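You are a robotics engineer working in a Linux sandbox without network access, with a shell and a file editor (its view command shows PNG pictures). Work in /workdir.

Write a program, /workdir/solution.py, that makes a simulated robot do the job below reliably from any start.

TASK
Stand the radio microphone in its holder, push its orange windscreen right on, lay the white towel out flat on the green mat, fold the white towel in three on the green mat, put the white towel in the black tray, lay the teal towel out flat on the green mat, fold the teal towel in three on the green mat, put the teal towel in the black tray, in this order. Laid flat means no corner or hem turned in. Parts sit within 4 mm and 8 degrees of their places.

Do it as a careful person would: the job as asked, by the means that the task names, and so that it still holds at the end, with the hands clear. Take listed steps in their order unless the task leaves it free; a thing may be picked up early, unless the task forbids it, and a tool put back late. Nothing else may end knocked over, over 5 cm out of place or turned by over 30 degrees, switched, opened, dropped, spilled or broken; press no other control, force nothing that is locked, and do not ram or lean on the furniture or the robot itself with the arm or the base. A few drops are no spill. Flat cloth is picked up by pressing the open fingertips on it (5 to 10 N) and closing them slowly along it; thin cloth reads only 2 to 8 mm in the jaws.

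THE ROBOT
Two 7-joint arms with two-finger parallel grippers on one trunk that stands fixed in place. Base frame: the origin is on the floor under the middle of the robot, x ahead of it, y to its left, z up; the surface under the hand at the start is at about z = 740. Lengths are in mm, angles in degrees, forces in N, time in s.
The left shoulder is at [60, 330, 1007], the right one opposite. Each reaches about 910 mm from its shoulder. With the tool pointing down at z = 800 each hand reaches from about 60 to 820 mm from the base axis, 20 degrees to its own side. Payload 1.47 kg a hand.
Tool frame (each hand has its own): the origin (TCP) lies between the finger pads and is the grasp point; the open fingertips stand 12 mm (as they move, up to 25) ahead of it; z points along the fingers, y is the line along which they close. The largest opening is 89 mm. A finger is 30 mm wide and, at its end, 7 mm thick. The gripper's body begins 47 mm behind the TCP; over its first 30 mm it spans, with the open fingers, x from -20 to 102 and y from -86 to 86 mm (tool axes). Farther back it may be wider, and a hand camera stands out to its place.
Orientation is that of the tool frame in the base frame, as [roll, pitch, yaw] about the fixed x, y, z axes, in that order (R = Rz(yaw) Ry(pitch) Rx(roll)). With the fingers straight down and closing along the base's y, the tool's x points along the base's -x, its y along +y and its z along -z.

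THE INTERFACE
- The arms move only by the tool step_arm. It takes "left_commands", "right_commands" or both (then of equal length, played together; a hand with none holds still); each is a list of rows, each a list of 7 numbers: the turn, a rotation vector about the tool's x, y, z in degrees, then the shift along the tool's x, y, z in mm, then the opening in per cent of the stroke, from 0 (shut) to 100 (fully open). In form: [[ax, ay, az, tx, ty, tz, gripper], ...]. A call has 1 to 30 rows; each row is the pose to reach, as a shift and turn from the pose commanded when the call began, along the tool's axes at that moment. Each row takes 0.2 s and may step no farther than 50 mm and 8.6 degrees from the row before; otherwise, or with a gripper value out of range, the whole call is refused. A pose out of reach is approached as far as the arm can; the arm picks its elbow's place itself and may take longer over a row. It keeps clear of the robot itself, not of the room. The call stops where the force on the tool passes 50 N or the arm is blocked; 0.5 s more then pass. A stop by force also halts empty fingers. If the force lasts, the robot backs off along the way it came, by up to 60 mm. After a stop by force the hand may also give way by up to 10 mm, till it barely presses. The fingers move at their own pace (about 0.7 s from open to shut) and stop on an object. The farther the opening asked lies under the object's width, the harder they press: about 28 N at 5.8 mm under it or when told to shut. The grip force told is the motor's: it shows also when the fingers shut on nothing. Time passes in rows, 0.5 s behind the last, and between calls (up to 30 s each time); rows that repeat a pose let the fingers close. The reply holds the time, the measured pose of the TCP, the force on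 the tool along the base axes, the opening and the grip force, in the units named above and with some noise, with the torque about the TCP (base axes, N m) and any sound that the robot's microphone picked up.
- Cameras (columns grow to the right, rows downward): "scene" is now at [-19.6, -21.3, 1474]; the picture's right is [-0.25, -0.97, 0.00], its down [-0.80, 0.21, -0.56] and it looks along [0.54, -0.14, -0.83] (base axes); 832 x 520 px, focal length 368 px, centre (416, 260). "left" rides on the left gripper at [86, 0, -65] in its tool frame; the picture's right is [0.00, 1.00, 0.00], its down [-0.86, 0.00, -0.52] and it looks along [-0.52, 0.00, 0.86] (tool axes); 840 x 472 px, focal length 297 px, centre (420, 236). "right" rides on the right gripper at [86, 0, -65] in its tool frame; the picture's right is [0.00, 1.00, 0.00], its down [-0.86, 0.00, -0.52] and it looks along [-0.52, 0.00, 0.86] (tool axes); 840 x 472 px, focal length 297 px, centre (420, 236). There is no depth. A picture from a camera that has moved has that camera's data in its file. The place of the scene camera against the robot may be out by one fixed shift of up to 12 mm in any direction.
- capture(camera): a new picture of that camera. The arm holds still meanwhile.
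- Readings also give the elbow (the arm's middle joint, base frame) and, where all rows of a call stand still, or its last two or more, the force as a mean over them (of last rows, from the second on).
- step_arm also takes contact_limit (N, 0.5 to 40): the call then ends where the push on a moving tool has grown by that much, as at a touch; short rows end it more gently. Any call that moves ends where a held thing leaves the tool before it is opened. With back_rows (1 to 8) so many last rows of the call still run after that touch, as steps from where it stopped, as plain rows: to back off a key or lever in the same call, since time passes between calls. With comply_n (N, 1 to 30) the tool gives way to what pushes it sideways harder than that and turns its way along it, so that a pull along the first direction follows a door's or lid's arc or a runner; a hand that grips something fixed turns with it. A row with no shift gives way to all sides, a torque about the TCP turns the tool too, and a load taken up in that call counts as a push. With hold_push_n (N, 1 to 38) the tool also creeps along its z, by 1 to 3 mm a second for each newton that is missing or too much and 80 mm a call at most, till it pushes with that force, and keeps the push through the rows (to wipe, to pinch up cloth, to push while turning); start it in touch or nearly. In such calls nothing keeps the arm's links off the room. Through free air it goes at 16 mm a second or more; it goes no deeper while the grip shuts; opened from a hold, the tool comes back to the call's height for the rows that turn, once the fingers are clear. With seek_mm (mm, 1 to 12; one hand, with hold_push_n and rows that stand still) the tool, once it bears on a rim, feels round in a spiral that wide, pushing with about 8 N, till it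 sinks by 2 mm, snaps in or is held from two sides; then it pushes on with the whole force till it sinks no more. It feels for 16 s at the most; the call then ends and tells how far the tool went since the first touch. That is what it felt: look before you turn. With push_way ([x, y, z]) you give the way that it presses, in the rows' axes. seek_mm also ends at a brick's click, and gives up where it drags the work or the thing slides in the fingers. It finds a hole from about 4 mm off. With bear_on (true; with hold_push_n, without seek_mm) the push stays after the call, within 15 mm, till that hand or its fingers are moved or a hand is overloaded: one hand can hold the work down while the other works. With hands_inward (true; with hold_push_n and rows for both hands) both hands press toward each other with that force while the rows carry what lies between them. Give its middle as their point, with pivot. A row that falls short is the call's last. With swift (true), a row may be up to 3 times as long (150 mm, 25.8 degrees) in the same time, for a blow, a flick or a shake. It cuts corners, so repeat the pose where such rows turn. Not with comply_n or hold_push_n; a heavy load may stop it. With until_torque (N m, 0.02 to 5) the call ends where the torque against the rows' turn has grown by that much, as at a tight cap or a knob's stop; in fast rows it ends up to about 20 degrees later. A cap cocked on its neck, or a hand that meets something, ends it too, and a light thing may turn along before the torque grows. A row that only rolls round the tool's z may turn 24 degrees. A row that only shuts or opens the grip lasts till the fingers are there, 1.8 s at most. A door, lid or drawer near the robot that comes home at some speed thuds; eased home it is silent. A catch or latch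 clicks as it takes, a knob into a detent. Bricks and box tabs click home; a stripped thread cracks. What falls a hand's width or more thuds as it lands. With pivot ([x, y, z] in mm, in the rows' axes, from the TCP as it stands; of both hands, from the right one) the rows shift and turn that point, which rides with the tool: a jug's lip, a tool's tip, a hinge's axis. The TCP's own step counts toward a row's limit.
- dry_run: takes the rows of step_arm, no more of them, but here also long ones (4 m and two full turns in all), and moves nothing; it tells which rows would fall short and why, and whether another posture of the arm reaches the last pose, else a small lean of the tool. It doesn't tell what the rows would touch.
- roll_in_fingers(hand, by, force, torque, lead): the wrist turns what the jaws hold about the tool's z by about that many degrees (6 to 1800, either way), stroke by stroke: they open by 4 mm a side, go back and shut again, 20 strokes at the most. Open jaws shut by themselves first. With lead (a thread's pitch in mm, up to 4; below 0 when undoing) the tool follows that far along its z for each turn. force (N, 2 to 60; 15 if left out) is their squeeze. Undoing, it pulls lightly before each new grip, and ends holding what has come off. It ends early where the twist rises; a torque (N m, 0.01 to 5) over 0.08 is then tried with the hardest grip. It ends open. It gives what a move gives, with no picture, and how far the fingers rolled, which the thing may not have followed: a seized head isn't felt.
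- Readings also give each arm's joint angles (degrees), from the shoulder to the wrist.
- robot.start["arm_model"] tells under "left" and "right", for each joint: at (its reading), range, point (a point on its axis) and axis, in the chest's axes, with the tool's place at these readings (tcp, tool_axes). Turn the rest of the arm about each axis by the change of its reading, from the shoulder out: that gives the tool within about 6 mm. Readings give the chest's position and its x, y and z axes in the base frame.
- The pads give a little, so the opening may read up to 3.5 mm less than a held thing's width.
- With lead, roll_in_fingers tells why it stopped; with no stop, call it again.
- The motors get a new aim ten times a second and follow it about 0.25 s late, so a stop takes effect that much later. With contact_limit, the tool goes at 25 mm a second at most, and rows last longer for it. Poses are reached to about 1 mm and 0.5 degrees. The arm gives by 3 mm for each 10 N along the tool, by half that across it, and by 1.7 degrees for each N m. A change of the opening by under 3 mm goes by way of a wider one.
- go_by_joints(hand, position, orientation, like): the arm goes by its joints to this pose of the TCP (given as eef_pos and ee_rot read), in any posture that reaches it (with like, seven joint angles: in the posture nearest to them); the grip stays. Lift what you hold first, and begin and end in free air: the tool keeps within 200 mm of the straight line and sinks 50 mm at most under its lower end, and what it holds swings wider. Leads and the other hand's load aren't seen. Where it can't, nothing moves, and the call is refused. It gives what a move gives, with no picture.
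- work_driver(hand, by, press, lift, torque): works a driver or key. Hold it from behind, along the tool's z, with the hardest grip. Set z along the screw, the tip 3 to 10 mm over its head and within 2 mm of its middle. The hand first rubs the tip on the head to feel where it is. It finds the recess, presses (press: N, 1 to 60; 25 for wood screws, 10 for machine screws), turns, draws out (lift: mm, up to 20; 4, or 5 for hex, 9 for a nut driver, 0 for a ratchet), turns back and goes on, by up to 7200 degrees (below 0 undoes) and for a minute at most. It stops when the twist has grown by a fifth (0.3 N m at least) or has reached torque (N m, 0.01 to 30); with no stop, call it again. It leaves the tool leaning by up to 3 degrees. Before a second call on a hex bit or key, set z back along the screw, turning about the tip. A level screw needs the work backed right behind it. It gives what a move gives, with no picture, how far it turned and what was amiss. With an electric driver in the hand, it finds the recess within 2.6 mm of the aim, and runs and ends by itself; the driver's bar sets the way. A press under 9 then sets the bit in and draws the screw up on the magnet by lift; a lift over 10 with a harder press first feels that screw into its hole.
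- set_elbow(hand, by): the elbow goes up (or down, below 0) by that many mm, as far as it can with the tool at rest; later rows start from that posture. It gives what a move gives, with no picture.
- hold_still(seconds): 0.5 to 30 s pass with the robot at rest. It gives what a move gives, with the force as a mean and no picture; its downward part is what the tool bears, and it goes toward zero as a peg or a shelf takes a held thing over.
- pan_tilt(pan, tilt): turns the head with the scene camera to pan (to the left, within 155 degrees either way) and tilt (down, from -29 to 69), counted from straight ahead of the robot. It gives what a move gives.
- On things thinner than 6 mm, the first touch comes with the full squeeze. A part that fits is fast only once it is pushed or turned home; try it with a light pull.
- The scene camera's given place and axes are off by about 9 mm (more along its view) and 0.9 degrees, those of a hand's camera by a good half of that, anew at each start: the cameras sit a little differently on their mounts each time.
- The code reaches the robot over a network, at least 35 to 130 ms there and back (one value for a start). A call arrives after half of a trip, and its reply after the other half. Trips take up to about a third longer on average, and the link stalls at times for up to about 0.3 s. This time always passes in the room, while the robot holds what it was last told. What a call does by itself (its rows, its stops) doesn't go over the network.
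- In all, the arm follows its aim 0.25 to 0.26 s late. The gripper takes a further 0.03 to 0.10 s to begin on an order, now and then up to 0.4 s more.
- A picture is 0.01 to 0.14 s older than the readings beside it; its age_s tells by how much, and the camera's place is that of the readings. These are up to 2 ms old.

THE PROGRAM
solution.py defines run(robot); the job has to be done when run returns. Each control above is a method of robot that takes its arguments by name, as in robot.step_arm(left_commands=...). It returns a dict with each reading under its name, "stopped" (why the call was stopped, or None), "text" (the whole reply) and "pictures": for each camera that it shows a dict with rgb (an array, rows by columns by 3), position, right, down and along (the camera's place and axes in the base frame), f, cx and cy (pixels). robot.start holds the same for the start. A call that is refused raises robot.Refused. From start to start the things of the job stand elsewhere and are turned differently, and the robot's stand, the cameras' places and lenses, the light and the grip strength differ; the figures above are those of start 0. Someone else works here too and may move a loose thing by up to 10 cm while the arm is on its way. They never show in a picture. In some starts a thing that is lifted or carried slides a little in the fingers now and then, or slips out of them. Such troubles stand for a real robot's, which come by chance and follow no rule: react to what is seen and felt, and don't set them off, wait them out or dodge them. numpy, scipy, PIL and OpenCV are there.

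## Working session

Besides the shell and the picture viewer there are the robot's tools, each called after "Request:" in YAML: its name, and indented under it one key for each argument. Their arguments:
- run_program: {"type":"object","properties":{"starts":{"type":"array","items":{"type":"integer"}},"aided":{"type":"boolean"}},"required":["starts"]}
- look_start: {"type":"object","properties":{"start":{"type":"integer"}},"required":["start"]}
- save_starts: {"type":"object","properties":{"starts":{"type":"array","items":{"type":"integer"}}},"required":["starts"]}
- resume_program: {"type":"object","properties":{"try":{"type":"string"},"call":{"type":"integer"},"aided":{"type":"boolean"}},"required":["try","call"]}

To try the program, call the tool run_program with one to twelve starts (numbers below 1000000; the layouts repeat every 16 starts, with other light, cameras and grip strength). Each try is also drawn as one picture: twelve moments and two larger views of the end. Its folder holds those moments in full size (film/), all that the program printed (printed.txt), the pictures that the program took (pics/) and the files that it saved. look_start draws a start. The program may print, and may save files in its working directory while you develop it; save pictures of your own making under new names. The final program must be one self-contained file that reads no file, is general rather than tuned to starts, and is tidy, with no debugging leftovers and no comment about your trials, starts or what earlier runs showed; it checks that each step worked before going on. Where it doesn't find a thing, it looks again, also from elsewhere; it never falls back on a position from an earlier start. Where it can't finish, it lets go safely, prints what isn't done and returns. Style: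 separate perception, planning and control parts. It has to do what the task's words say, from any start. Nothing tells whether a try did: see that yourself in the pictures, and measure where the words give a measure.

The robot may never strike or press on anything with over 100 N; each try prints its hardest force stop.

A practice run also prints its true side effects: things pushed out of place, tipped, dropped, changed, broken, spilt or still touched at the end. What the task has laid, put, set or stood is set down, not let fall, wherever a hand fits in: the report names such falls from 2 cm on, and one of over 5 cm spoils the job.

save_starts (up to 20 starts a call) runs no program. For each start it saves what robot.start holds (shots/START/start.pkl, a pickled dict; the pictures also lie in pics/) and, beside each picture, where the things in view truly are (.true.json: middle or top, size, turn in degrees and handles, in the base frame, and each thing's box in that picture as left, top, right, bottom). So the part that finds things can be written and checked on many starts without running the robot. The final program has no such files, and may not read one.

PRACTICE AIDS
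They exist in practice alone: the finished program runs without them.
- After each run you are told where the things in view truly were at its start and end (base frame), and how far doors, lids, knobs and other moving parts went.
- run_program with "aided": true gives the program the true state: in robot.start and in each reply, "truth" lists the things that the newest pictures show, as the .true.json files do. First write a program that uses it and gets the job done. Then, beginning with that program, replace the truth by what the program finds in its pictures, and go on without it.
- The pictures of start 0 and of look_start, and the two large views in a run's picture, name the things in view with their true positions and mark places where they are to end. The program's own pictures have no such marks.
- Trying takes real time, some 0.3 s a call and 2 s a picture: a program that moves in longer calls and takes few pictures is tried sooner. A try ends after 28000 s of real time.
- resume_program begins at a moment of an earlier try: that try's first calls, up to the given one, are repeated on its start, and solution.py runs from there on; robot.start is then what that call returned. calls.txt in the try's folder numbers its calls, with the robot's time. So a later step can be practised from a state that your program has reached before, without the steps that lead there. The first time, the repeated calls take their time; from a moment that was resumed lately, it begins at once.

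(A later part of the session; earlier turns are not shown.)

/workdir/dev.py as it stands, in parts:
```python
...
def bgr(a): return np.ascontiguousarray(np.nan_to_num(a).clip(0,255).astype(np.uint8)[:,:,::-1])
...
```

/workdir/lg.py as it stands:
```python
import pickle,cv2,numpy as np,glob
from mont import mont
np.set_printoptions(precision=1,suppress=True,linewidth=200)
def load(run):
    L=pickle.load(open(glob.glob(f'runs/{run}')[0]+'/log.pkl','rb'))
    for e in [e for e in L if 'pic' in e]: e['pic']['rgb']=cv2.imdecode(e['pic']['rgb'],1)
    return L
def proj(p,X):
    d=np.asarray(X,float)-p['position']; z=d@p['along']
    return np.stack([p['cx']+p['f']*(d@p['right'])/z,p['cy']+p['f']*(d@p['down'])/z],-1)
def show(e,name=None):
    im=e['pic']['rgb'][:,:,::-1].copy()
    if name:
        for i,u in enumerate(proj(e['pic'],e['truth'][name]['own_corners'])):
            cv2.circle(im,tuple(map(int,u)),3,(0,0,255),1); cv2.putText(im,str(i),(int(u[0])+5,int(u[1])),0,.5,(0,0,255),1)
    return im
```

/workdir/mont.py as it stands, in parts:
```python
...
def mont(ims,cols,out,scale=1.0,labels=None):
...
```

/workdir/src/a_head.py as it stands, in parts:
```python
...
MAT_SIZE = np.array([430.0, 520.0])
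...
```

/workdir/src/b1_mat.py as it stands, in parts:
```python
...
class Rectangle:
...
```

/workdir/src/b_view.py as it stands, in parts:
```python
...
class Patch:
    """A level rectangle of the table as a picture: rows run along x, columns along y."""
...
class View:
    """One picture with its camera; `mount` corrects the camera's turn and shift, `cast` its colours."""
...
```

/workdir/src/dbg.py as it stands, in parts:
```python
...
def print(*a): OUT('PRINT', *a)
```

Request:
run_program:
  starts: [0,1,2,3,4,5,6,7]
  aided: true

```text
start 0: the program ran to its end; ended at 182 s after 129 calls; force stops 0; side effects: none; picture: runs/005_start0/film.png
truly, at the start (base frame, mm): microphone holder middle [769.0, -274.0, 775.0], turned 33.0 degrees; radio microphone middle [673.0, -230.0, 764.0], turned -163.0 degrees; foam windscreen middle [780.0, -15.0, 768.0], turned -12.0 degrees; white towel middle [321.0, -567.0, 760.0], its own corners [[411.0, -573.0, 754.0], [320.0, -543.0, 742.0], [364.0, -501.0, 759.0], [254.0, -696.0, 749.0]], 26% lying open; green mat top [425.0, -170.0, 740.0], turned 90.0 degrees; stage tray top [327.0, 257.0, 744.0], turned -89.0 degrees; teal towel middle [305.0, -814.0, 755.0], its own corners [[398.0, -857.0, 743.0], [323.0, -795.0, 742.0], [163.0, -715.0, 715.0], [284.0, -960.0, 743.0]], 47% lying open; black tray middle [327.0, 257.0, 752.0], turned -89.0 degrees
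truly, at the end (base frame, mm): microphone holder middle [769.0, -274.0, 775.0], turned 33.0 degrees; radio microphone middle [673.0, -230.0, 764.0], turned -163.0 degrees; foam windscreen middle [780.0, -15.0, 768.0], turned -12.0 degrees; white towel middle [395.0, -431.0, 756.0], its own corners [[367.0, -503.0, 743.0], [390.0, -570.0, 743.0], [303.0, -488.0, 743.0], [429.0, -286.0, 743.0]], 39% lying open; green mat top [425.0, -170.0, 740.0], turned 90.0 degrees; stage tray top [327.0, 257.0, 744.0], turned -89.0 degrees; teal towel middle [305.0, -814.0, 755.0], its own corners [[398.0, -857.0, 743.0], [323.0, -795.0, 742.0], [163.0, -715.0, 715.0], [284.0, -960.0, 743.0]], 47% lying open; black tray middle [327.0, 257.0, 752.0], turned -89.0 degrees

start 1: the program ran to its end; ended at 42 s after 31 calls; force stops 0; side effects: none; picture: runs/005_start1/film.png
truly, at the start (base frame, mm): microphone holder middle [760.0, -147.0, 775.0], turned -178.0 degrees; radio microphone middle [661.0, -58.0, 764.0], turned -177.0 degrees; foam windscreen middle [746.0, 51.0, 777.0], turned 30.0 degrees; white towel middle [432.0, -475.0, 763.0], its own corners [[520.0, -468.0, 766.0], [427.0, -446.0, 743.0], [468.0, -409.0, 776.0], [410.0, -614.0, 744.0]], 25% lying open; green mat top [425.0, -70.0, 740.0], turned 90.0 degrees; stage tray top [338.0, 416.0, 744.0], turned -91.0 degrees; teal towel middle [391.0, -767.0, 756.0], its own corners [[487.0, -790.0, 743.0], [404.0, -744.0, 742.0], [221.0, -697.0, 743.0], [409.0, -897.0, 764.0]], 46% lying open; black tray middle [338.0, 416.0, 752.0], turned -91.0 degrees; vocal board middle [700.0, -55.0, 747.0], turned -87.0 degrees
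truly, at the end (base frame, mm): microphone holder middle [760.0, -147.0, 775.0], turned -178.0 degrees; radio microphone middle [661.0, -58.0, 764.0], turned -177.0 degrees; foam windscreen middle [746.0, 51.0, 777.0], turned 30.0 degrees; white towel middle [407.0, -18.0, 749.0], its own corners [[461.0, -190.0, 743.0], [303.0, -6.0, 743.0], [487.0, 143.0, 745.0], [445.0, -147.0, 750.0]], 47% lying open; green mat top [425.0, -70.0, 740.0], turned 90.0 degrees; stage tray top [338.0, 416.0, 744.0], turned -91.0 degrees; teal towel middle [391.0, -767.0, 756.0], its own corners [[487.0, -790.0, 743.0], [404.0, -744.0, 742.0], [221.0, -697.0, 743.0], [409.0, -897.0, 764.0]], 46% lying open; black tray middle [338.0, 416.0, 752.0], turned -91.0 degrees; vocal board middle [700.0, -55.0, 747.0], turned -87.0 degrees

start 2: the program ran to its end; ended at 237 s after 176 calls; force stops 0; side effects: none; picture: runs/005_start2/film.png
truly, at the start (base frame, mm): microphone holder middle [736.0, -153.0, 775.0], turned -86.0 degrees; radio microphone middle [666.0, -120.0, 764.0], turned 180.0 degrees; foam windscreen middle [830.0, -15.0, 765.0], turned -49.0 degrees; white towel middle [417.0, -517.0, 762.0], its own corners [[500.0, -508.0, 769.0], [415.0, -479.0, 742.0], [475.0, -439.0, 743.0], [370.0, -658.0, 750.0]], 26% lying open; green mat top [425.0, -120.0, 740.0], turned 90.0 degrees; stage tray top [384.0, 380.0, 744.0], turned -95.0 degrees; teal towel middle [309.0, -751.0, 754.0], its own corners [[393.0, -810.0, 743.0], [321.0, -743.0, 742.0], [168.0, -621.0, 739.0], [264.0, -895.0, 743.0]], 48% lying open; vocal board middle [705.0, -120.0, 747.0], turned -90.0 degrees; black tray middle [384.0, 380.0, 752.0], turned -95.0 degrees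; blue t-shirt middle [795.0, -614.0, 800.0], its own corners (two of the hem, then the upper outer ends) [[705.0, -589.0, 746.0], [752.0, -605.0, 745.0], [689.0, -636.0, 760.0], [722.0, -653.0, 745.0]], the middle of its top edge [828.0, -633.0, 842.0], 9% lying open; laundry tub middle [785.0, -613.0, 780.0], turned -90.0 degrees
truly, at the end (base frame, mm): microphone holder middle [736.0, -153.0, 775.0], turned -86.0 degrees; radio microphone middle [666.0, -120.0, 764.0], turned 180.0 degrees; foam windscreen middle [830.0, -15.0, 765.0], turned -49.0 degrees; white towel middle [368.0, 5.0, 753.0], its own corners [[340.0, -40.0, 743.0], [338.0, 101.0, 743.0], [385.0, 130.0, 743.0], [456.0, -110.0, 754.0]], 36% lying open; green mat top [425.0, -120.0, 740.0], turned 90.0 degrees; stage tray top [384.0, 380.0, 744.0], turned -95.0 degrees; teal towel middle [309.0, -752.0, 753.0], its own corners [[394.0, -809.0, 743.0], [321.0, -743.0, 742.0], [168.0, -621.0, 739.0], [263.0, -895.0, 743.0]], 49% lying open

start 3: the program ran to its end; ended at 222 s after 128 calls; force stops 0; side effects: none; picture: runs/005_start3/film.png
truly, at the start (base frame, mm): microphone holder middle [764.0, -246.0, 773.0], turned -169.0 degrees; radio microphone middle [666.0, -120.0, 764.0], turned 180.0 degrees; foam windscreen middle [769.0, -47.0, 777.0], turned 125.0 degrees; white towel middle [401.0, -515.0, 763.0], its own corners [[483.0, -507.0, 767.0], [397.0, -489.0, 743.0], [451.0, -446.0, 766.0], [372.0, -652.0, 744.0]], 25% lying open; green mat top [425.0, -120.0, 740.0], turned 90.0 degrees; stage tray top [333.0, 337.0, 744.0], turned -89.0 degrees; teal towel middle [410.0, -824.0, 755.0], its own corners [[500.0, -862.0, 743.0], [427.0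, -801.0, 743.0], [253.0, -723.0, 743.0], [401.0, -947.0, 774.0]], 45% lying open; black tray middle [333.0, 337.0, 752.0], turned -89.0 degrees; vocal board middle [705.0, -120.0, 747.0], turned -90.0 degrees
truly, at the end (base frame, mm): microphone holder middle [764.0, -246.0, 773.0], turned -169.0 degrees; radio microphone middle [666.0, -120.0, 764.0], turned 180.0 degrees; foam windscreen middle [769.0, -47.0, 777.0], turned 125.0 degrees; white towel middle [403.0, -94.0, 749.0], its own corners [[433.0, -18.0, 743.0], [392.0, -277.0, 744.0], [450.0, -199.0, 743.0], [331.0, 17.0, 743.0]], 52% lying open; green mat top [425.0, -120.0, 740.0], turned 90.0 degrees; stage tray top [333.0, 337.0, 744.0], turned -89.0 degrees; teal towel middle [410.0, -824.0, 755.0], its own corners [[500.0, -862.0, 743.0], [427.0, -801.0, 743.0], [253.0, -723.0, 743.0], [401.0, -947.0, 774.0]], 45% lying open; black tray middle [333.0, 337.0, 752.0], turned -89.0 degrees

start 4: the program ran to its end; ended at 183 s after 127 calls; force stops 0; side effects: none; picture: runs/005_start4/film.png
truly, at the start (base frame, mm): microphone holder middle [748.0, -143.0, 775.0], turned 87.0 degrees; radio microphone middle [655.0, -50.0, 764.0], turned 178.0 degrees; foam windscreen middle [724.0, 53.0, 777.0], turned -152.0 degrees; white towel middle [392.0, -494.0, 763.0], its own corners [[489.0, -501.0, 772.0], [398.0, -459.0, 742.0], [441.0, -430.0, 745.0], [307.0, -620.0, 747.0]], 27% lying open; green mat top [425.0, -70.0, 740.0], turned 90.0 degrees; stage tray top [338.0, 406.0, 744.0], turned -87.0 degrees; teal towel middle [434.0, -776.0, 756.0], its own corners [[525.0, -808.0, 743.0], [446.0, -758.0, 743.0], [263.0, -706.0, 743.0], [450.0, -897.0, 772.0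]], 45% lying open; black tray middle [338.0, 406.0, 752.0], turned -87.0 degrees; vocal board middle [694.0, -52.0, 747.0], turned -92.0 degrees; red t-shirt middle [788.0, 418.0, 790.0], its own corners (two of the hem, then the upper outer ends) [[911.0, 422.0, 746.0], [774.0, 408.0, 745.0], [902.0, 478.0, 745.0], [857.0, 361.0, 745.0]], the middle of its top edge [652.0, 451.0, 748.0], 11% lying open; laundry tub middle [785.0, 423.0, 780.0], turned -90.0 degrees
truly, at the end (base frame, mm): microphone holder middle [748.0, -143.0, 775.0], turned 87.0 degrees; radio microphone middle [655.0, -50.0, 764.0], turned 178.0 degrees; foam windscreen middle [724.0, 53.0, 777.0], turned -152.0 degrees; white towel middle [386.0, -47.0, 748.0], its own corners [[390.0, -170.0, 743.0], [404.0, -63.0, 743.0], [483.0, 122.0, 745.0], [393.0, -87.0, 743.0]], 55% lying open; green mat top [425.0, -70.0, 740.0], turned 90.0 degrees; stage tray top [338.0, 406.0, 744.0], turned -87.0 degrees; teal towel middle [434.0, -776.0, 756.0], its own corners [[525.0, -808.0, 743.0], [446.0, -758.0, 743.0], [263.0, -706.0, 743.0], [450.0, -897.0, 772.0]], 45% lying open; black tray middle [338.0, 406.0, 752.0], turned -87.0 degrees

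start 5: the program ran to its end; ended at 70 s after 53 calls; force stops 0; side effects: none; picture: runs/005_start5/film.png
truly, at the start (base frame, mm): microphone holder middle [738.0, -189.0, 775.0], turned -77.0 degrees; radio microphone middle [666.0, -117.0, 764.0], turned 166.0 degrees; foam windscreen middle [811.0, -82.0, 773.0], turned 159.0 degrees; white towel middle [400.0, -492.0, 763.0], its own corners [[481.0, -483.0, 767.0], [395.0, -467.0, 743.0], [450.0, -424.0, 766.0], [379.0, -630.0, 745.0]], 25% lying open; green mat top [425.0, -70.0, 740.0], turned 90.0 degrees; stage tray top [373.0, 439.0, 744.0], turned -106.0 degrees; teal towel middle [341.0, -711.0, 756.0], its own corners [[434.0, -751.0, 743.0], [360.0, -692.0, 742.0], [182.0, -614.0, 743.0], [330.0, -859.0, 743.0]], 47% lying open; vocal board middle [704.0, -127.0, 747.0], turned -104.0 degrees; black tray middle [373.0, 439.0, 752.0], turned -106.0 degrees
truly, at the end (base frame, mm): microphone holder middle [738.0, -189.0, 775.0], turned -77.0 degrees; radio microphone middle [666.0, -117.0, 764.0], turned 166.0 degrees; foam windscreen middle [811.0, -82.0, 773.0], turned 159.0 degrees; white towel middle [408.0, -10.0, 753.0], its own corners [[479.0, -173.0, 743.0], [415.0, 14.0, 743.0], [493.0, 109.0, 744.0], [374.0, -145.0, 769.0]], 43% lying open; green mat top [425.0, -70.0, 740.0], turned 90.0 degrees; stage tray top [373.0, 439.0, 744.0], turned -106.0 degrees; teal towel middle [341.0, -711.0, 756.0], its own corners [[434.0, -751.0, 743.0], [360.0, -692.0, 742.0], [182.0, -614.0, 743.0], [330.0, -859.0, 743.0]], 47% lying open

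start 6: the program ran to its end; ended at 86 s after 65 calls; force stops 0; side effects: none; picture: runs/005_start6/film.png
truly, at the start (base frame, mm): microphone holder middle [754.0, -240.0, 775.0], turned -63.0 degrees; radio microphone middle [663.0, -122.0, 764.0], turned 177.0 degrees; foam windscreen middle [738.0, -16.0, 777.0], turned -113.0 degrees; white towel middle [307.0, -516.0, 762.0], its own corners [[413.0, -522.0, 764.0], [316.0, -483.0, 742.0], [370.0, -459.0, 758.0], [222.0, -644.0, 743.0]], 28% lying open; green mat top [425.0, -120.0, 740.0], turned 90.0 degrees; stage tray top [355.0, 379.0, 744.0], turned -88.0 degrees; teal towel middle [458.0, -805.0, 755.0], its own corners [[551.0, -833.0, 743.0], [471.0, -783.0, 743.0], [287.0, -739.0, 743.0], [471.0, -947.0, 753.0]], 46% lying open; black tray middle [355.0, 379.0, 752.0], turned -88.0 degrees
truly, at the end (base frame, mm): microphone holder middle [754.0, -240.0, 775.0], turned -63.0 degrees; radio microphone middle [663.0, -122.0, 764.0], turned 177.0 degrees; foam windscreen middle [738.0, -16.0, 777.0], turned -113.0 degrees; white towel middle [418.0, -60.0, 743.0], its own corners [[265.0, -204.0, 745.0], [276.0, 93.0, 743.0], [574.0, 82.0, 743.0], [560.0, -213.0, 746.0]], 100% lying open; green mat top [425.0, -120.0, 740.0], turned 90.0 degrees; stage tray top [355.0, 379.0, 744.0], turned -88.0 degrees; teal towel middle [458.0, -805.0, 755.0], its own corners [[551.0, -833.0, 743.0], [471.0, -783.0, 743.0], [287.0, -739.0, 743.0], [471.0, -947.0, 753.0]], 46% lying open; black tray middle [355.0, 379.0, 752.0], turned -88.0 degrees; vocal board middle [702.0, -124.0, 747.0], turned -93.0 degrees

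start 7: the program ran to its end; ended at 162 s after 111 calls; force stops 0; side effects: none; picture: runs/005_start7/film.png
truly, at the start (base frame, mm): microphone holder middle [762.0, -276.0, 775.0], turned -83.0 degrees; radio microphone middle [663.0, -160.0, 764.0], turned 175.0 degrees; foam windscreen middle [769.0, 49.0, 769.0], turned -90.0 degrees; white towel middle [355.0, -576.0, 762.0], its own corners [[464.0, -589.0, 758.0], [364.0, -542.0, 742.0], [415.0, -517.0, 748.0], [311.0, -686.0, 743.0]], 28% lying open; green mat top [425.0, -170.0, 740.0], turned 90.0 degrees; stage tray top [331.0, 279.0, 744.0], turned -91.0 degrees; teal towel middle [454.0, -820.0, 756.0], its own corners [[550.0, -845.0, 743.0], [467.0, -798.0, 742.0], [283.0, -750.0, 743.0], [472.0, -964.0, 743.0]], 45% lying open; vocal board middle [702.0, -163.0, 747.0], turned -95.0 degrees; red t-shirt middle [788.0, 318.0, 790.0], its own corners (two of the hem, then the upper outer ends) [[911.0, 321.0, 746.0], [774.0, 308.0, 745.0], [902.0, 377.0, 745.0], [857.0, 261.0, 745.0]], the middle of its top edge [652.0, 351.0, 748.0], 11% lying open; black tray middle [331.0, 279.0, 752.0], turned -91.0 degrees
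truly, at the end (base frame, mm): microphone holder middle [762.0, -276.0, 775.0], turned -83.0 degrees; radio microphone middle [663.0, -160.0, 764.0], turned 175.0 degrees; foam windscreen middle [769.0, 49.0, 769.0], turned -91.0 degrees; white towel middle [482.0, -102.0, 748.0], its own corners [[392.0, 39.0, 743.0], [406.0, -249.0, 744.0], [399.0, -220.0, 754.0], [446.0, -46.0, 750.0]], 51% lying open; green mat top [425.0, -170.0, 740.0], turned 90.0 degrees; stage tray top [331.0, 279.0, 744.0], turned -91.0 degrees; teal towel middle [454.0, -820.0, 756.0], its own corners [[550.0, -845.0, 743.0], [467.0, -798.0, 742.0], [283.0, -750.0, 743.0], [472.0, -964.0, 743.0]], 45% lying open; vocal board middle [702.0, -163.0, 747.0], turned -95.0 degrees
```

```bash
cd /workdir; for d in runs/005*; do echo == $d; grep -v '^#' $d/trace.txt | cut -c1-190; tail -2 $d/trace.txt | head -1 | cut -c1-40; done
```

```text
== runs/005_start0
VARIANT 1 26.0 30
>> white hang 0.16 cov 0.29 box [165.6 148.5] dev 28 [[411, -573, 754], [320, -543, 742], [364, -501, 759], [254, -696, 749]] 0.26 795.0
>> white hem 0.57 cov 0.59 box [186.4 285.6] dev 57 [[426, -240, 749], [396, -350, 743], [398, -181, 743], [412, 47, 768]] 0.62 768.0
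PRINT Laying out the white towel: the right hand does not hold the white towel; trying again.
>> white hem 0.57 cov 0.59 box [187.1 285.2] dev 56 [[431, -248, 749], [402, -351, 743], [398, -182, 743], [414, 40, 771]] 0.62 771.0
>> white hang 0.19 cov 0.53 box [268.  135.6] dev 65 [[531, -119, 748], [568, -208, 743], [277, -211, 745], [261, -14, 761]] 0.72 763.0
PRINT Laying out the white towel: stopped in row 19 (right hand): the held thing left the tool; the commanded pose is now the measured one; trying again.
>> white hang 0.19 cov 0.20 box [146.1 124.2] dev 27 [[366, -502, 746], [391, -564, 743], [349, -503, 744], [427, -286, 743]] 0.36 784.0
PRINT Laying out the white towel: the right hand does not hold the white towel; trying again.
>> white corners 0.27 cov 0.21 box [153.  123.9] dev 24 [[366, -502, 746], [391, -564, 743], [349, -503, 744], [427, -287, 743]] 0.36 784.0
PRINT Laying out the white towel: the left hand does not hold the white towel; trying again.
>> white hang 0.19 cov 0.21 box [149.9 128.3] dev 26 [[366, -502, 745], [383, -565, 743], [333, -498, 743], [428, -286, 743]] 0.37 782.0
PRINT Laying out the white towel: the right hand does not hold the white towel; trying again.
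>> white hang 0.19 cov 0.21 box [156.1 123. ] dev 24 [[366, -502, 745], [383, -565, 743], [333, -498, 743], [428, -286, 743]] 0.37 782.0
PRINT Laying out the white towel: the right hand does not hold the white towel; trying again.
>> white corners 0.26 cov 0.21 box [156.1 124. ] dev 25 [[366, -502, 745], [383, -565, 743], [333, -498, 743], [428, -286, 743]] 0.37 782.0
PRINT Laying out the white towel: the left hand does not hold the white towel; trying again.
EXC Traceback (most recent call last):
  File "solution.py", line 1202, in run
    try: _run(SPY)
         ~~~~^^^^^
  File "solution.py", line 1158, in run
    towel.lay_flat(); towel.fold(); towel.stow(slot); NOTE(towel, 'end', 0, [])
    ~~~~~~~~~~~~~~^^
  File "solution.py", line 1092, in lay_flat
    raise Trouble(f"the {self.colour} towel would not lie flat")
<run_path>.Trouble: the white towel would not lie flat

<run_path>.Trouble: the white towel woul
== runs/005_start1
VARIANT 0 26.0 30
>> white hang 0.16 cov 0.28 box [117.9 184.7] dev 53 [[520, -468, 766], [427, -446, 743], [468, -409, 776], [410, -614, 744]] 0.25 800.0
PRINT Laying out the white towel: the right hand fell short; trying again.
EXC Traceback (most recent call last):
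  File "solution.py", line 1202, in run
    try: _run(SPY)
         ~~~~^^^^^
  File "solution.py", line 1158, in run
    towel.lay_flat(); towel.fold(); towel.stow(slot); NOTE(towel, 'end', 0, [])
    ~~~~~~~~~~~~~~^^
  File "solution.py", line 1090, in lay_flat
    gain = self.survey().coverage - before
           ~~~~~~~~~~~^^
  File "solution.py", line 919, in survey
    views = self.station.watch_mat()
  File "solution.py", line 878, in watch_mat
    self.withdraw()
    ~~~~~~~~~~~~~^^
  File "solution.py", line 856, in withdraw
    arms.move(ways, {hand: STROKE for hand in hands})
    ~~~~~~~~~^^^^^^^^^^^^^^^^^^^^^^^^^^^^^^^^^^^^^^^^
  File "solution.py", line 802, in move
    raise Trouble(stopped)
<run_path>.Trouble: the right hand fell short

<run_path>.Trouble: the right hand fell 
== runs/005_start2
VARIANT 1 34.0 0
>> white hang 0.18 cov 1.09 box [230.6 230.8] dev 151 [[500, -508, 769], [415, -479, 742], [475, -439, 743], [370, -658, 750]] 0.26 799.0
PRINT Laying out the white towel: the right hand does not hold the white towel; trying again.
>> white hang 0.20 cov 1.09 box [232.2 223.1] dev 158 [[500, -508, 769], [415, -479, 742], [475, -439, 743], [370, -658, 750]] 0.26 799.0
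PRINT Laying out the white towel: the right hand does not hold the white towel; trying again.
>> white hang 0.20 cov 0.98 box [ 90.9 171.5] dev 242 [[500, -508, 769], [415, -479, 742], [475, -439, 743], [370, -658, 750]] 0.26 799.0
PRINT Laying out the white towel: the right hand does not hold the white towel; trying again.
>> white hang 0.13 cov 1.08 box [243.1 222.2] dev 154 [[500, -508, 769], [415, -479, 742], [475, -439, 743], [370, -658, 750]] 0.26 799.0
PRINT Laying out the white towel: the right hand does not hold the white towel; trying again.
>> white hang 0.14 cov 0.98 box [109.6 177.3] dev 225 [[500, -508, 769], [415, -479, 742], [475, -439, 743], [370, -658, 750]] 0.26 799.0
PRINT Laying out the white towel: the right hand does not hold the white towel; trying again.
>> white hang 0.12 cov 1.09 box [208.7 225.5] dev 175 [[500, -508, 769], [415, -479, 742], [475, -439, 743], [370, -658, 750]] 0.26 799.0
PRINT Laying out the white towel: the right hand does not hold the white towel; trying again.
>> white hang 0.13 cov 0.97 box [107.2 146. ] dev 218 [[500, -508, 769], [415, -479, 742], [475, -439, 743], [370, -658, 750]] 0.26 799.0
>> white hang 0.17 cov 0.90 box [203.3 180.2] dev 173 [[340, -40, 743], [338, 101, 743], [385, 130, 743], [456, -110, 754]] 0.36 781.0
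PRINT Laying out the white towel: the right hand does not hold the white towel; trying again.
>> white hang 0.17 cov 0.90 box [218.  178.4] dev 139 [[340, -40, 743], [338, 101, 743], [385, 130, 743], [456, -110, 754]] 0.36 781.0
PRINT Laying out the white towel: the right hand does not hold the white towel; trying again.
EXC Traceback (most recent call last):
  File "solution.py", line 1202, in run
    try: _run(SPY)
         ~~~~^^^^^
  File "solution.py", line 1158, in run
    towel.lay_flat(); towel.fold(); towel.stow(slot); NOTE(towel, 'end', 0, [])
    ~~~~~~~~~~~~~~^^
  File "solution.py", line 1092, in lay_flat
    raise Trouble(f"the {self.colour} towel would not lie flat")
<run_path>.Trouble: the white towel would not lie flat

<run_path>.Trouble: the white towel woul
== runs/005_start3
VARIANT 1 34.0 30
>> white hang 0.16 cov 0.31 box [113.4 125.1] dev 71 [[483, -507, 767], [397, -489, 743], [451, -446, 766], [372, -652, 744]] 0.25 802.0
>> white corners 0.70 cov 0.26 box [131.1 145.1] dev 37 [[456, -231, 743], [338, -45, 743], [497, 75, 744], [402, -203, 751]] 0.48 773.0
PRINT Laying out the white towel: the left hand fell short; trying again.
>> white corners 0.67 cov 0.25 box [128.  137.5] dev 38 [[456, -231, 743], [338, -45, 743], [497, 75, 744], [402, -203, 751]] 0.48 773.0
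PRINT Laying out the white towel: the right hand does not hold the white towel; trying again.
>> white corners 0.71 cov 0.30 box [159.  176.5] dev 39 [[447, -232, 743], [334, -52, 743], [494, 72, 744], [397, -207, 751]] 0.47 771.0
PRINT Laying out the white towel: the right hand does not hold the white towel; trying again.
>> white corners 0.64 cov 0.26 box [137.  150.3] dev 36 [[440, -238, 743], [331, -57, 743], [491, 66, 745], [391, -213, 751]] 0.47 771.0
PRINT Laying out the white towel: the right hand does not hold the white towel; trying again.
>> white hang 0.19 cov 0.27 box [147.3 127.2] dev 39 [[448, -235, 743], [335, -58, 743], [502, 51, 744], [401, -210, 751]] 0.48 769.0
>> white hem 0.60 cov 0.50 box [151.9 283.5] dev 35 [[436, -18, 743], [394, -281, 744], [449, -198, 743], [328, 10, 743]] 0.52 769.0
PRINT Laying out the white towel: the right hand does not hold the white towel; trying again.
>> white hem 0.64 cov 0.50 box [149.5 280.4] dev 37 [[434, -17, 743], [394, -280, 744], [449, -198, 743], [329, 13, 743]] 0.52 768.0
PRINT Laying out the white towel: the right hand does not hold the white towel; trying again.
>> white hang 0.18 cov 0.24 box [37.4 73.8] dev 111 [[433, -18, 743], [393, -280, 744], [449, -199, 743], [331, 17, 743]] 0.52 768.0
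PRINT Laying out the white towel: the right hand does not hold the white towel; trying again.
EXC Traceback (most recent call last):
  File "solution.py", line 1202, in run
    try: _run(SPY)
         ~~~~^^^^^
  File "solution.py", line 1158, in run
    towel.lay_flat(); towel.fold(); towel.stow(slot); NOTE(towel, 'end', 0, [])
    ~~~~~~~~~~~~~~^^
  File "solution.py", line 1092, in lay_flat
    raise Trouble(f"the {self.colour} towel would not lie flat")
<run_path>.Trouble: the white towel would not lie flat

<run_path>.Trouble: the white towel woul
== runs/005_start4
VARIANT 1 34.0 30
>> white hang 0.17 cov 0.33 box [137.9 166.5] dev 55 [[489, -501, 772], [398, -459, 742], [441, -430, 745], [307, -620, 747]] 0.27 803.0
>> white skew 0.58 cov 0.51 box [173.5 244.3] dev 42 [[385, -162, 743], [428, -42, 743], [507, 140, 745], [402, -70, 743]] 0.54 774.0
PRINT Laying out the white towel: the left hand does not hold the white towel; trying again.
>> white corners 0.41 cov 0.51 box [157.8 307.7] dev 34 [[384, -164, 743], [427, -45, 743], [506, 139, 745], [401, -72, 743]] 0.55 774.0
PRINT Laying out the white towel: the left hand does not hold the white towel; trying again.
>> white hang 0.20 cov 0.53 box [182.  238.7] dev 47 [[386, -164, 743], [411, -51, 743], [491, 137, 745], [400, -74, 743]] 0.56 770.0
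PRINT Laying out the white towel: the right hand does not hold the white towel; trying again.
>> white skew 0.33 cov 0.52 box [180.6 241.7] dev 46 [[386, -164, 743], [411, -50, 743], [490, 136, 745], [400, -74, 743]] 0.56 771.0
PRINT Laying out the white towel: the left hand does not hold the white towel; trying again.
>> white skew 0.32 cov 0.52 box [162.7 296.8] dev 37 [[388, -162, 743], [409, -54, 743], [488, 133, 745], [397, -78, 743]] 0.55 770.0
PRINT Laying out the white towel: the left hand does not hold the white towel; trying again.
>> white hang 0.19 cov 0.52 box [177.2 244.1] dev 46 [[389, -166, 743], [407, -57, 743], [487, 128, 745], [395, -82, 743]] 0.55 770.0
PRINT Laying out the white towel: the right hand does not hold the white towel; trying again.
>> white skew 0.32 cov 0.52 box [177.5 243.9] dev 46 [[389, -166, 743], [407, -57, 743], [487, 128, 745], [395, -82, 743]] 0.55 770.0
PRINT Laying out the white towel: the left hand does not hold the white towel; trying again.
>> white skew 0.33 cov 0.52 box [176.8 244.4] dev 46 [[387, -171, 743], [405, -61, 743], [485, 124, 745], [393, -86, 743]] 0.55 770.0
PRINT Laying out the white towel: the left hand does not hold the white towel; trying again.
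EXC Traceback (most recent call last):
  File "solution.py", line 1202, in run
    try: _run(SPY)
         ~~~~^^^^^
  File "solution.py", line 1158, in run
    towel.lay_flat(); towel.fold(); towel.stow(slot); NOTE(towel, 'end', 0, [])
    ~~~~~~~~~~~~~~^^
  File "solution.py", line 1092, in lay_flat
    raise Trouble(f"the {self.colour} towel would not lie flat")
<run_path>.Trouble: the white towel would not lie flat

<run_path>.Trouble: the white towel woul
== runs/005_start5
VARIANT 1 26.0 0
>> white hang 0.16 cov 0.36 box [116.1 160.7] dev 64 [[481, -483, 767], [395, -467, 743], [450, -424, 766], [379, -630, 745]] 0.25 802.0
PRINT Laying out the white towel: the right hand does not hold the white towel; trying again.
>> white hang 0.18 cov 0.31 box [113.8 142.5] dev 53 [[481, -483, 767], [395, -467, 743], [450, -424, 766], [379, -630, 745]] 0.25 802.0
EXC Traceback (most recent call last):
  File "solution.py", line 1202, in run
    try: _run(SPY)
         ~~~~^^^^^
  File "solution.py", line 1158, in run
    towel.lay_flat(); towel.fold(); towel.stow(slot); NOTE(towel, 'end', 0, [])
    ~~~~~~~~~~~~~~^^
  File "solution.py", line 1090, in lay_flat
    gain = self.survey().coverage - before
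           ~~~~~~~~~~~^^
  File "solution.py", line 925, in survey
    views = [self.station.look_from(hand, eye + shift, centre)
             ~~~~~~~~~~~~~~~~~~~~~~^^^^^^^^^^^^^^^^^^^^^^^^^^^
  File "solution.py", line 836, in look_from
    self.arms.move({hand: look_pose(eye, target, camera_side)}, {hand: STROKE})
    ~~~~~~~~~~~~~~^^^^^^^^^^^^^^^^^^^^^^^^^^^^^^^^^^^^^^^^^^^^^^^^^^^^^^^^^^^^^
  File "solution.py", line 802, in move
    raise Trouble(stopped)
<run_path>.Trouble: the right hand fell short

<run_path>.Trouble: the right hand fell 
== runs/005_start6
VARIANT 1 26.0 0
>> white hang 0.16 cov 0.81 box [204.7 230.2] dev 90 [[413, -522, 764], [316, -483, 742], [370, -459, 758], [222, -644, 743]] 0.28 802.0
>> white corners 1.02 cov 0.40 box [109.7 300.1] dev 19 [[468, -229, 743], [433, -6, 743], [505, 60, 745], [445, -220, 750]] 0.42 770.0
PRINT Laying out the white towel: the left hand does not hold the white towel; trying again.
>> white corners 1.02 cov 0.40 box [109.9 299.8] dev 23 [[475, -223, 743], [433, -6, 743], [507, 58, 745], [444, -220, 749]] 0.43 770.0
>> white fold 184.00 cov 0.99 box [296.8 298.4] dev 4 [[267, -204, 745], [279, 94, 743], [574, 81, 743], [561, -212, 746]] 1.0 747.0
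EXC Traceback (most recent call last):
  File "solution.py", line 1202, in run
    try: _run(SPY)
         ~~~~^^^^^
  File "solution.py", line 1158, in run
    towel.lay_flat(); towel.fold(); towel.stow(slot); NOTE(towel, 'end', 0, [])
                      ~~~~~~~~~~^^
  File "solution.py", line 1120, in fold
    self._fold_side(box, -1, 184)
    ~~~~~~~~~~~~~~~^^^^^^^^^^^^^^
  File "solution.py", line 1112, in _fold_side
    self._pinch(chosen, ways)
    ~~~~~~~~~~~^^^^^^^^^^^^^^
  File "solution.py", line 984, in _pinch
    self._check_hold(pinches)
    ~~~~~~~~~~~~~~~~^^^^^^^^^
  File "solution.py", line 989, in _check_hold
    raise Trouble(f"the {hand} hand does not hold the {self.colour} towel")
<run_path>.Trouble: the left hand does not hold the white towel

<run_path>.Trouble: the left hand does n
== runs/005_start7
VARIANT 0 34.0 30
>> white hang 0.16 cov 0.32 box [161.7 137.1] dev 41 [[464, -589, 758], [364, -542, 742], [415, -517, 748], [311, -686, 743]] 0.28 803.0
PRINT Laying out the white towel: the right hand does not hold the white towel; trying again.
>> white hang 0.17 cov 0.34 box [163.1 156.9] dev 34 [[467, -594, 755], [373, -545, 742], [418, -519, 753], [309, -687, 743]] 0.29 801.0
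>> white corners 0.19 cov 0.15 box [32.5 17.1] dev 113 [[396, -300, 743], [387, -36, 743], [472, 40, 743], [500, -197, 744]] 0.45 768.0
PRINT Laying out the white towel: the left hand does not hold the white towel; trying again.
>> white hang 0.16 cov 0.07 box [47.9 47.7] dev 66 [[389, -306, 743], [387, -45, 743], [475, 35, 743], [505, -201, 744]] 0.45 767.0
>> white hem 0.22 cov 0.25 box [47.6 69. ] dev 87 [[291, -26, 743], [430, -201, 743], [446, -305, 760], [337, -90, 750]] 0.46 774.0
EXC Traceback (most recent call last):
  File "solution.py", line 1202, in run
    try: _run(SPY)
         ~~~~^^^^^
  File "solution.py", line 1158, in run
    towel.lay_flat(); towel.fold(); towel.stow(slot); NOTE(towel, 'end', 0, [])
    ~~~~~~~~~~~~~~^^
  File "solution.py", line 1090, in lay_flat
    gain = self.survey().coverage - before
           ~~~~~~~~~~~^^
  File "solution.py", line 925, in survey
    views = [self.station.look_from(hand, eye + shift, centre)
             ~~~~~~~~~~~~~~~~~~~~~~^^^^^^^^^^^^^^^^^^^^^^^^^^^
  File "solution.py", line 836, in look_from
    self.arms.move({hand: look_pose(eye, target, camera_side)}, {hand: STROKE})
    ~~~~~~~~~~~~~~^^^^^^^^^^^^^^^^^^^^^^^^^^^^^^^^^^^^^^^^^^^^^^^^^^^^^^^^^^^^^
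  File "solution.py", line 802, in move
    raise Trouble(stopped)
<run_path>.Trouble: the left hand fell short

<run_path>.Trouble: the left hand fell s
```

```bash
cd /workdir && grep -h -B1 -A1 "hold_push" runs/005_start6/trace.txt runs/005_start4/trace.txt | sed -E 's/ q[-0-9,]+//g' | cut -c1-260 | head -40; echo; grep -h "short\|reach" runs/005*/trace.txt | grep '^#' | cut -c1-420; for i in 0 2 3; do grep '^#' runs/005_start$i/trace.txt | grep step | tail -1 | cut -c1-30; done; cat src/e3.py | head -40
```

```text
#24 step4 t=27/36  R [274.5, -424.9, 774.9] f[0.3, 0.3, 3.6] gap 47.9/1 
#25 step6 t=28/42 {'hold_push_n': 7} R [277.6, -437.8, 772.3] f[-1.2, 1.8, 5.4] gap 4.3/28 
#26 step1 t=29/46  R [277.0, -438.4, 784.9] f[0.0, 0.3, 0.2] gap 3.6/25 
--
#37 step4 t=48/90  L [492.5, 44.2, 774.3] f[-0.1, 0.7, -0.3] gap 43.8/0 R [458.0, -212.5, 773.4] f[0.2, 1.1, 0.3] gap 43.9/0 
#38 step6 t=50/96 {'hold_push_n': 7} L [479.8, 47.0, 773.1] f[0.5, -0.3, 0.6] gap 0.0/23 R [446.7, -215.6, 771.1] f[0.4, -0.7, 4.3] gap 2.4/28 
#39 step1 t=51/100  L [480.3, 48.4, 787.0] f[0.0, -0.6, 0.0] gap 0.0/23 R [443.9, -216.1, 783.5] f[-0.1, -0.7, 0.1] gap 2.0/28 
--
#48 step4 t=60/119  L [494.1, 39.6, 769.0] f[-0.2, 0.3, 0.0] gap 43.7/0 R [458.2, -206.2, 775.3] f[0.5, -0.1, -0.2] gap 44.1/0 
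#49 step6 t=62/126 {'hold_push_n': 7} L [482.3, 42.5, 768.2] f[1.1, -1.1, 6.9] gap 5.5/5 R [446.2, -210.1, 771.6] f[0.5, -0.4, 3.8] gap 2.8/28 
#50 step1 t=63/129  L [480.7, 43.3, 778.3] f[-0.1, 0.4, -1.4] gap 5.5/6 R [443.7, -210.5, 784.4] f[0.2, -0.2, -0.5] gap 2.8/28 
--
#63 step4 t=84/197  L [281.9, 68.8, 774.7] f[-0.9, 0.8, -0.1] gap 35.4/0 R [274.0, -182.1, 773.1] f[-0.3, -0.1, 0.1] gap 36.0/0 
#64 step6 t=86/203 {'hold_push_n': 7} L [294.0, 67.2, 767.9] f[-0.9, -0.6, 5.9] gap 0.3/24 R [285.3, -181.6, 767.9] f[-2.2, -1.2, 6.0] gap 0.3/23 
#65 step1 t=86/206  L [293.9, 68.4, 780.4] f[-1.0, -0.5, 0.4] gap 0.3/23 R [286.0, -181.6, 780.4] f[0.3, 0.1, 1.0] gap 0.3/23 
--
#24 step4 t=27/41  R [346.0, -409.0, 774.7] f[0.1, -0.5, 2.7] gap 48.2/0 
#25 step6 t=28/46 {'hold_push_n': 7} R [353.0, -421.4, 773.0] f[-0.8, 1.8, 5.6] gap 7.9/3 
#26 step1 t=30/52  R [351.9, -421.2, 786.2] f[0.1, 0.1, 0.4] gap 3.3/20 
--
#37 step4 t=49/97  L [506.9, 17.3, 771.5] f[0.4, -1.0, 0.2] gap 43.2/0 R [323.8, -153.0, 772.4] f[0.4, 0.2, 0.5] gap 47.8/0 
#38 step6 t=51/105 {'hold_push_n': 7} L [493.7, 16.6, 768.8] f[-0.1, 0.1, 1.6] gap 0.0/19 R [333.4, -141.8, 770.8] f[-0.9, -2.6, 7.0] gap 5.3/17 
#39 step1 t=52/109  L [493.4, 16.5, 781.2] f[0.0, -0.2, -1.1] gap 0.0/19 R [332.9, -142.0, 783.2] f[0.0, 0.0, 0.0] gap 4.5/15 
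--
#49 step4 t=70/134  L [484.4, 125.3, 773.1] f[-0.5, 0.4, 0.9] gap 43.8/0 R [332.0, -24.6, 779.4] f[0.9, -1.9, 7.4] gap 44.7/1 
#50 step6 t=72/141 {'hold_push_n': 7} L [485.1, 111.8, 773.8] f[0.8, 0.4, 0.2] gap 0.0/18 R [338.1, -33.2, 778.8] f[-1.6, 1.6, 7.9] gap 8.6/8 
#51 step1 t=73/146  L [486.0, 112.2, 789.3] f[0.2, 0.8, -0.4] gap 0.0/18 R [337.8, -36.3, 789.3] f[0.5, 0.5, -0.2] gap 7.6/5 
--
#63 step4 t=100/189  R [483.2, 122.8, 772.0] f[0.5, 0.1, 0.1] gap 47.5/0 
#64 step6 t=102/193 {'hold_push_n': 7} R [475.6, 113.5, 768.3] f[0.8, 0.6, 4.6] gap 0.0/7 
#65 step1 t=103/196  R [473.6, 111.8, 778.5] f[-0.3, 0.1, 0.9] gap 0.0/7 
--
#74 step4 t=116/214  L [498.1, 13.5, 772.1] f[0.0, 0.5, -0.3] gap 43.6/0 R [328.5, -159.3, 771.7] f[0.3, 0.3, 0.1] gap 48.3/0 
#75 step6 t=118/224 {'hold_push_n': 7} L [486.5, 11.1, 768.0] f[0.6, 0.6, 6.4] gap 0.1/19 R [337.1, -147.4, 771.0] f[-1.8, -2.2, 7.1] gap 6.8/16 
#76 step1 t=118/229  L [484.1, 11.4, 778.7] f[0.4, 0.5, -0.8] gap 0.1/19 R [334.8, -147.6, 782.5] f[0.3, 0.2, -0.5] gap 6.0/16 
--
#85 step4 t=129/247  L [491.6, 7.9, 774.0] f[0.7, 0.2, -0.4] gap 43.5/0 R [327.8, -159.1, 772.0] f[0.3, 0.6, 0.6] gap 47.4/0 
#86 step6 t=131/256 {'hold_push_n': 7} L [478.7, 7.1, 769.2] f[1.2, -0.5, 1.5] gap 0.2/20 R [337.0, -147.6, 770.5] f[-1.6, -1.2, 7.7] gap 8.2/16 
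#87 step1 t=132/259  L [478.7, 7.4, 783.2] f[0.6, 0.0, -0.1] gap 0.2/20 R [336.6, -147.6, 783.2] f[-0.6, 0.2, 0.0] gap 7.7/15 
--

#30 step2 t=41/89  R [408.3, 118.6, 825.5] q37,29,17,103,-11,49,59 f[-0.1, -0.4, 0.2] gap 43.5/0 right hand out of reach, approached as far as the arm can: row 2 (row 2: the arm would meet the other arm; short by 19.0 mm and 0.0 degrees)
#31 step14 t=42/90  L [475.3, 170.9, 1106.9] q-4,-11,14,108,22,80,96 f[0.0, -0.2, 0.2] gap 88.8/0 R [408.2, 118.8, 825.7] q37,29,17,103,-11,49,59 f[0.0, 0.6, 0.2] gap 47.6/0 right hand out of reach, approached as far as the arm can: row 1 (row 1: the arm would meet the other arm; short by 42.0 mm and 0.0 degrees)
#39 step4 t=63/116  L [321.0, -154.6, 858.4] q28,27,38,106,-20,54,-130 f[0.5, -0.3, -1.2] gap 44.5/0 R [443.5, -214.3, 845.1] q97,-10,-80,141,-15,42,51 f[-0.2, -0.1, 0.2] gap 44.2/0 left hand out of reach, approached as far as the arm can: row 1 (row 1: the arm would meet the other arm; short by 14.0 mm and 0.0 degrees)
#53 step14 t=70/123  R [422.5, 68.7, 1102.0] q50,30,10,55,-23,111,57 f[-0.1, 0.0, 0.4] gap 88.8/0 right hand out of reach, approached as far as the arm can: row 14 (row 14: the arm would meet the other arm; short by 16.0 mm and 4.0 degrees)
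#111 step14 t=162/382  L [484.7, -123.6, 1104.0] q43,47,24,25,-25,110,91 f[0.7, 0.0, 0.0] gap 88.4/0 left hand out of reach, approached as far as the arm can: row 8 (row 8: the arm is stretched; short by 8.0 mm and 2.0 degrees)
#125 step12 t=181/352  L [480.
#172 step20 t=236/348  L [479.
#124 step15 t=220/417  L [480.
def pinch(arms, spots, width=45):
    arms.move({h: [p.at_height(850), p.at_height(778)] for h, p in spots.items()}, {h: width for h in spots})
    arms.grip({h: width for h in spots}, rows=2, hold_push_n=7)
    arms.grip({h: 0 for h in spots}, rows=6, hold_push_n=7)
def stretch(arms, most):
    for i in range(8):
        l, r = arms.aim['left'], arms.aim['right']; u = unit(l.p - r.p)
        d = min(10, (most - norm(l.p - r.p)) / 2)
        if d < 1: break
        arms.play({'left': [l.shifted(u * d)] * 4, 'right': [r.shifted(-u * d)] * 4})
        t = (arms.force('right') - arms.force('left')) @ u / 2
        OUT('span', norm(l.p - r.p) + 2 * d, 'tension', t)
        if t > 1.5: break
def lay(arms, x0, x1, length):
    a = arms.aim
    arms.move({h: [Pose(np.array([x0, a[h].p[1], 765 + length]), a[h].R), Pose(np.array([x1 + (x0 - x1) * .15, a[h].p[1], 790]), a[h].R), Pose(np.array([x1, a[h].p[1], 773]), a[h].R)] for h in HANDS}, speed=150)
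def run(robot):
    arms = Arms(robot); my = robot.seen['green mat']['top'][1]
    name = NAME(robot)
    park = {h: Pose(np.array([400, my + SIDE[h] * 400, 1000.]), pointing_down(0)) for h in HANDS}
    for h in HANDS: arms.by_joints(h, park[h], [0, -20, 0, 120, 0, 80, 0])
    def corners():
        robot.capture(camera='scene'); OUT(robot.seen[name]['own_corners'], robot.seen[name]['lies_open'], robot.seen[name]['top_z']); return np.array(robot.seen[name]['own_corners'])
    def look():
        arms.grip({h: 45 for h in HANDS}, rows=2)
        arms.move({h: [arms.aim[h].at_height(max(880, arms.aim[h].p[2])), Pose(np.array([400, my + SIDE[h] * 330, 1030.]), pointing_down(90 * SIDE[h]))] for h in HANDS})
        robot.capture(camera='left'); robot.capture(camera='right')
        return corners()
    w = robot.seen[name]
    k = 3 if name[0] == 'w' else 2
    c = np.array(w['own_corners'][k]); u = unit(level(np.array(w['centre']) - c))
    az = wrap(azimuth(u) + 90 + 50, 180) - 50
    pinch(arms, {'right': Pose(c + 15 * u, pointing_down(az))})
    robot.capture(camera='right')
    RR, RL = pointing_down(-90), pointing_down(90)
    arms.move({'right': [Pose(at_height(w['centre'], 1100), arms.aim['right'].R), Pose(np.array([400, my + 200, 1180]), pointing_down(-20))]})
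    corners()
    arms.move({'right': [Pose(np.array([400, my - 170, 800]), pointing_down(-20)), Pose(np.array([400, my - 220, 778]), pointing_down(-20))]}, speed=160)
    c = look(); A, C = c[k], c[(k + 2) % 4]; u = unit(level(A - C))
    pinch(arms, {'right': Pose(A - 20 * u, RR), 'left': Pose(C + 62 * u + 35 * AHEAD, RL)})
```

```bash
cd /workdir && cat > nv.py <<'E'
"""notes viewer: python3 nv.py RUN:idx ...  shows the views before each note with the towel mask"""
from dev import *
import sys
def notes(run):
    L=load(run); cal=[e for e in L if e['cam']=='cal'][0]; out=[]; pics=[]
    for e in L:
        if 'pic' in e: pics.append(e)
        if e['cam']=='note':
            k=3 if pics[-1]['cam']=='scene' else 2
            vs=[View(p['cam'],p['pic'],cal['mounts'][p['cam']],cal['casts'][p['cam']]) for p in pics[-k:]]
            out.append(dict(e,views=vs,truth=pics[-1]['truth'].get(e['colour']+' towel'),P=Patch(*e['patch']),cal=cal,mat=Rectangle(cal['mat'][0],cal['mat'][1],MAT_SIZE)))
    return out
if __name__=='__main__':
    ims=[]
    for a in sys.argv[1:]:
        run,i,k=a.split(':'); n=notes(run)[int(i)]; v=n['views'][int(k)]
        print(a,n['cal']['casts'][v.camera])
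        ims+=[bgr(v.rgb),np.clip(128-v.blueness*800,0,255).astype(np.uint8)]
    mont(ims,2,'tmp/a.png',0.9)
E
python3 nv.py 005_start2:0:1 005_start6:0:1 005_start3:1:0 005_start7:1:1
```

```text
005_start2:0:1 (np.float32(0.057812646), np.float32(-0.06258027))
005_start6:0:1 (np.float32(0.018791417), np.float32(-0.03769871))
005_start3:1:0 (np.float32(0.03908404), np.float32(-0.036483087))
005_start7:1:1 (np.float32(0.019477636), np.float32(-0.050857145))
```

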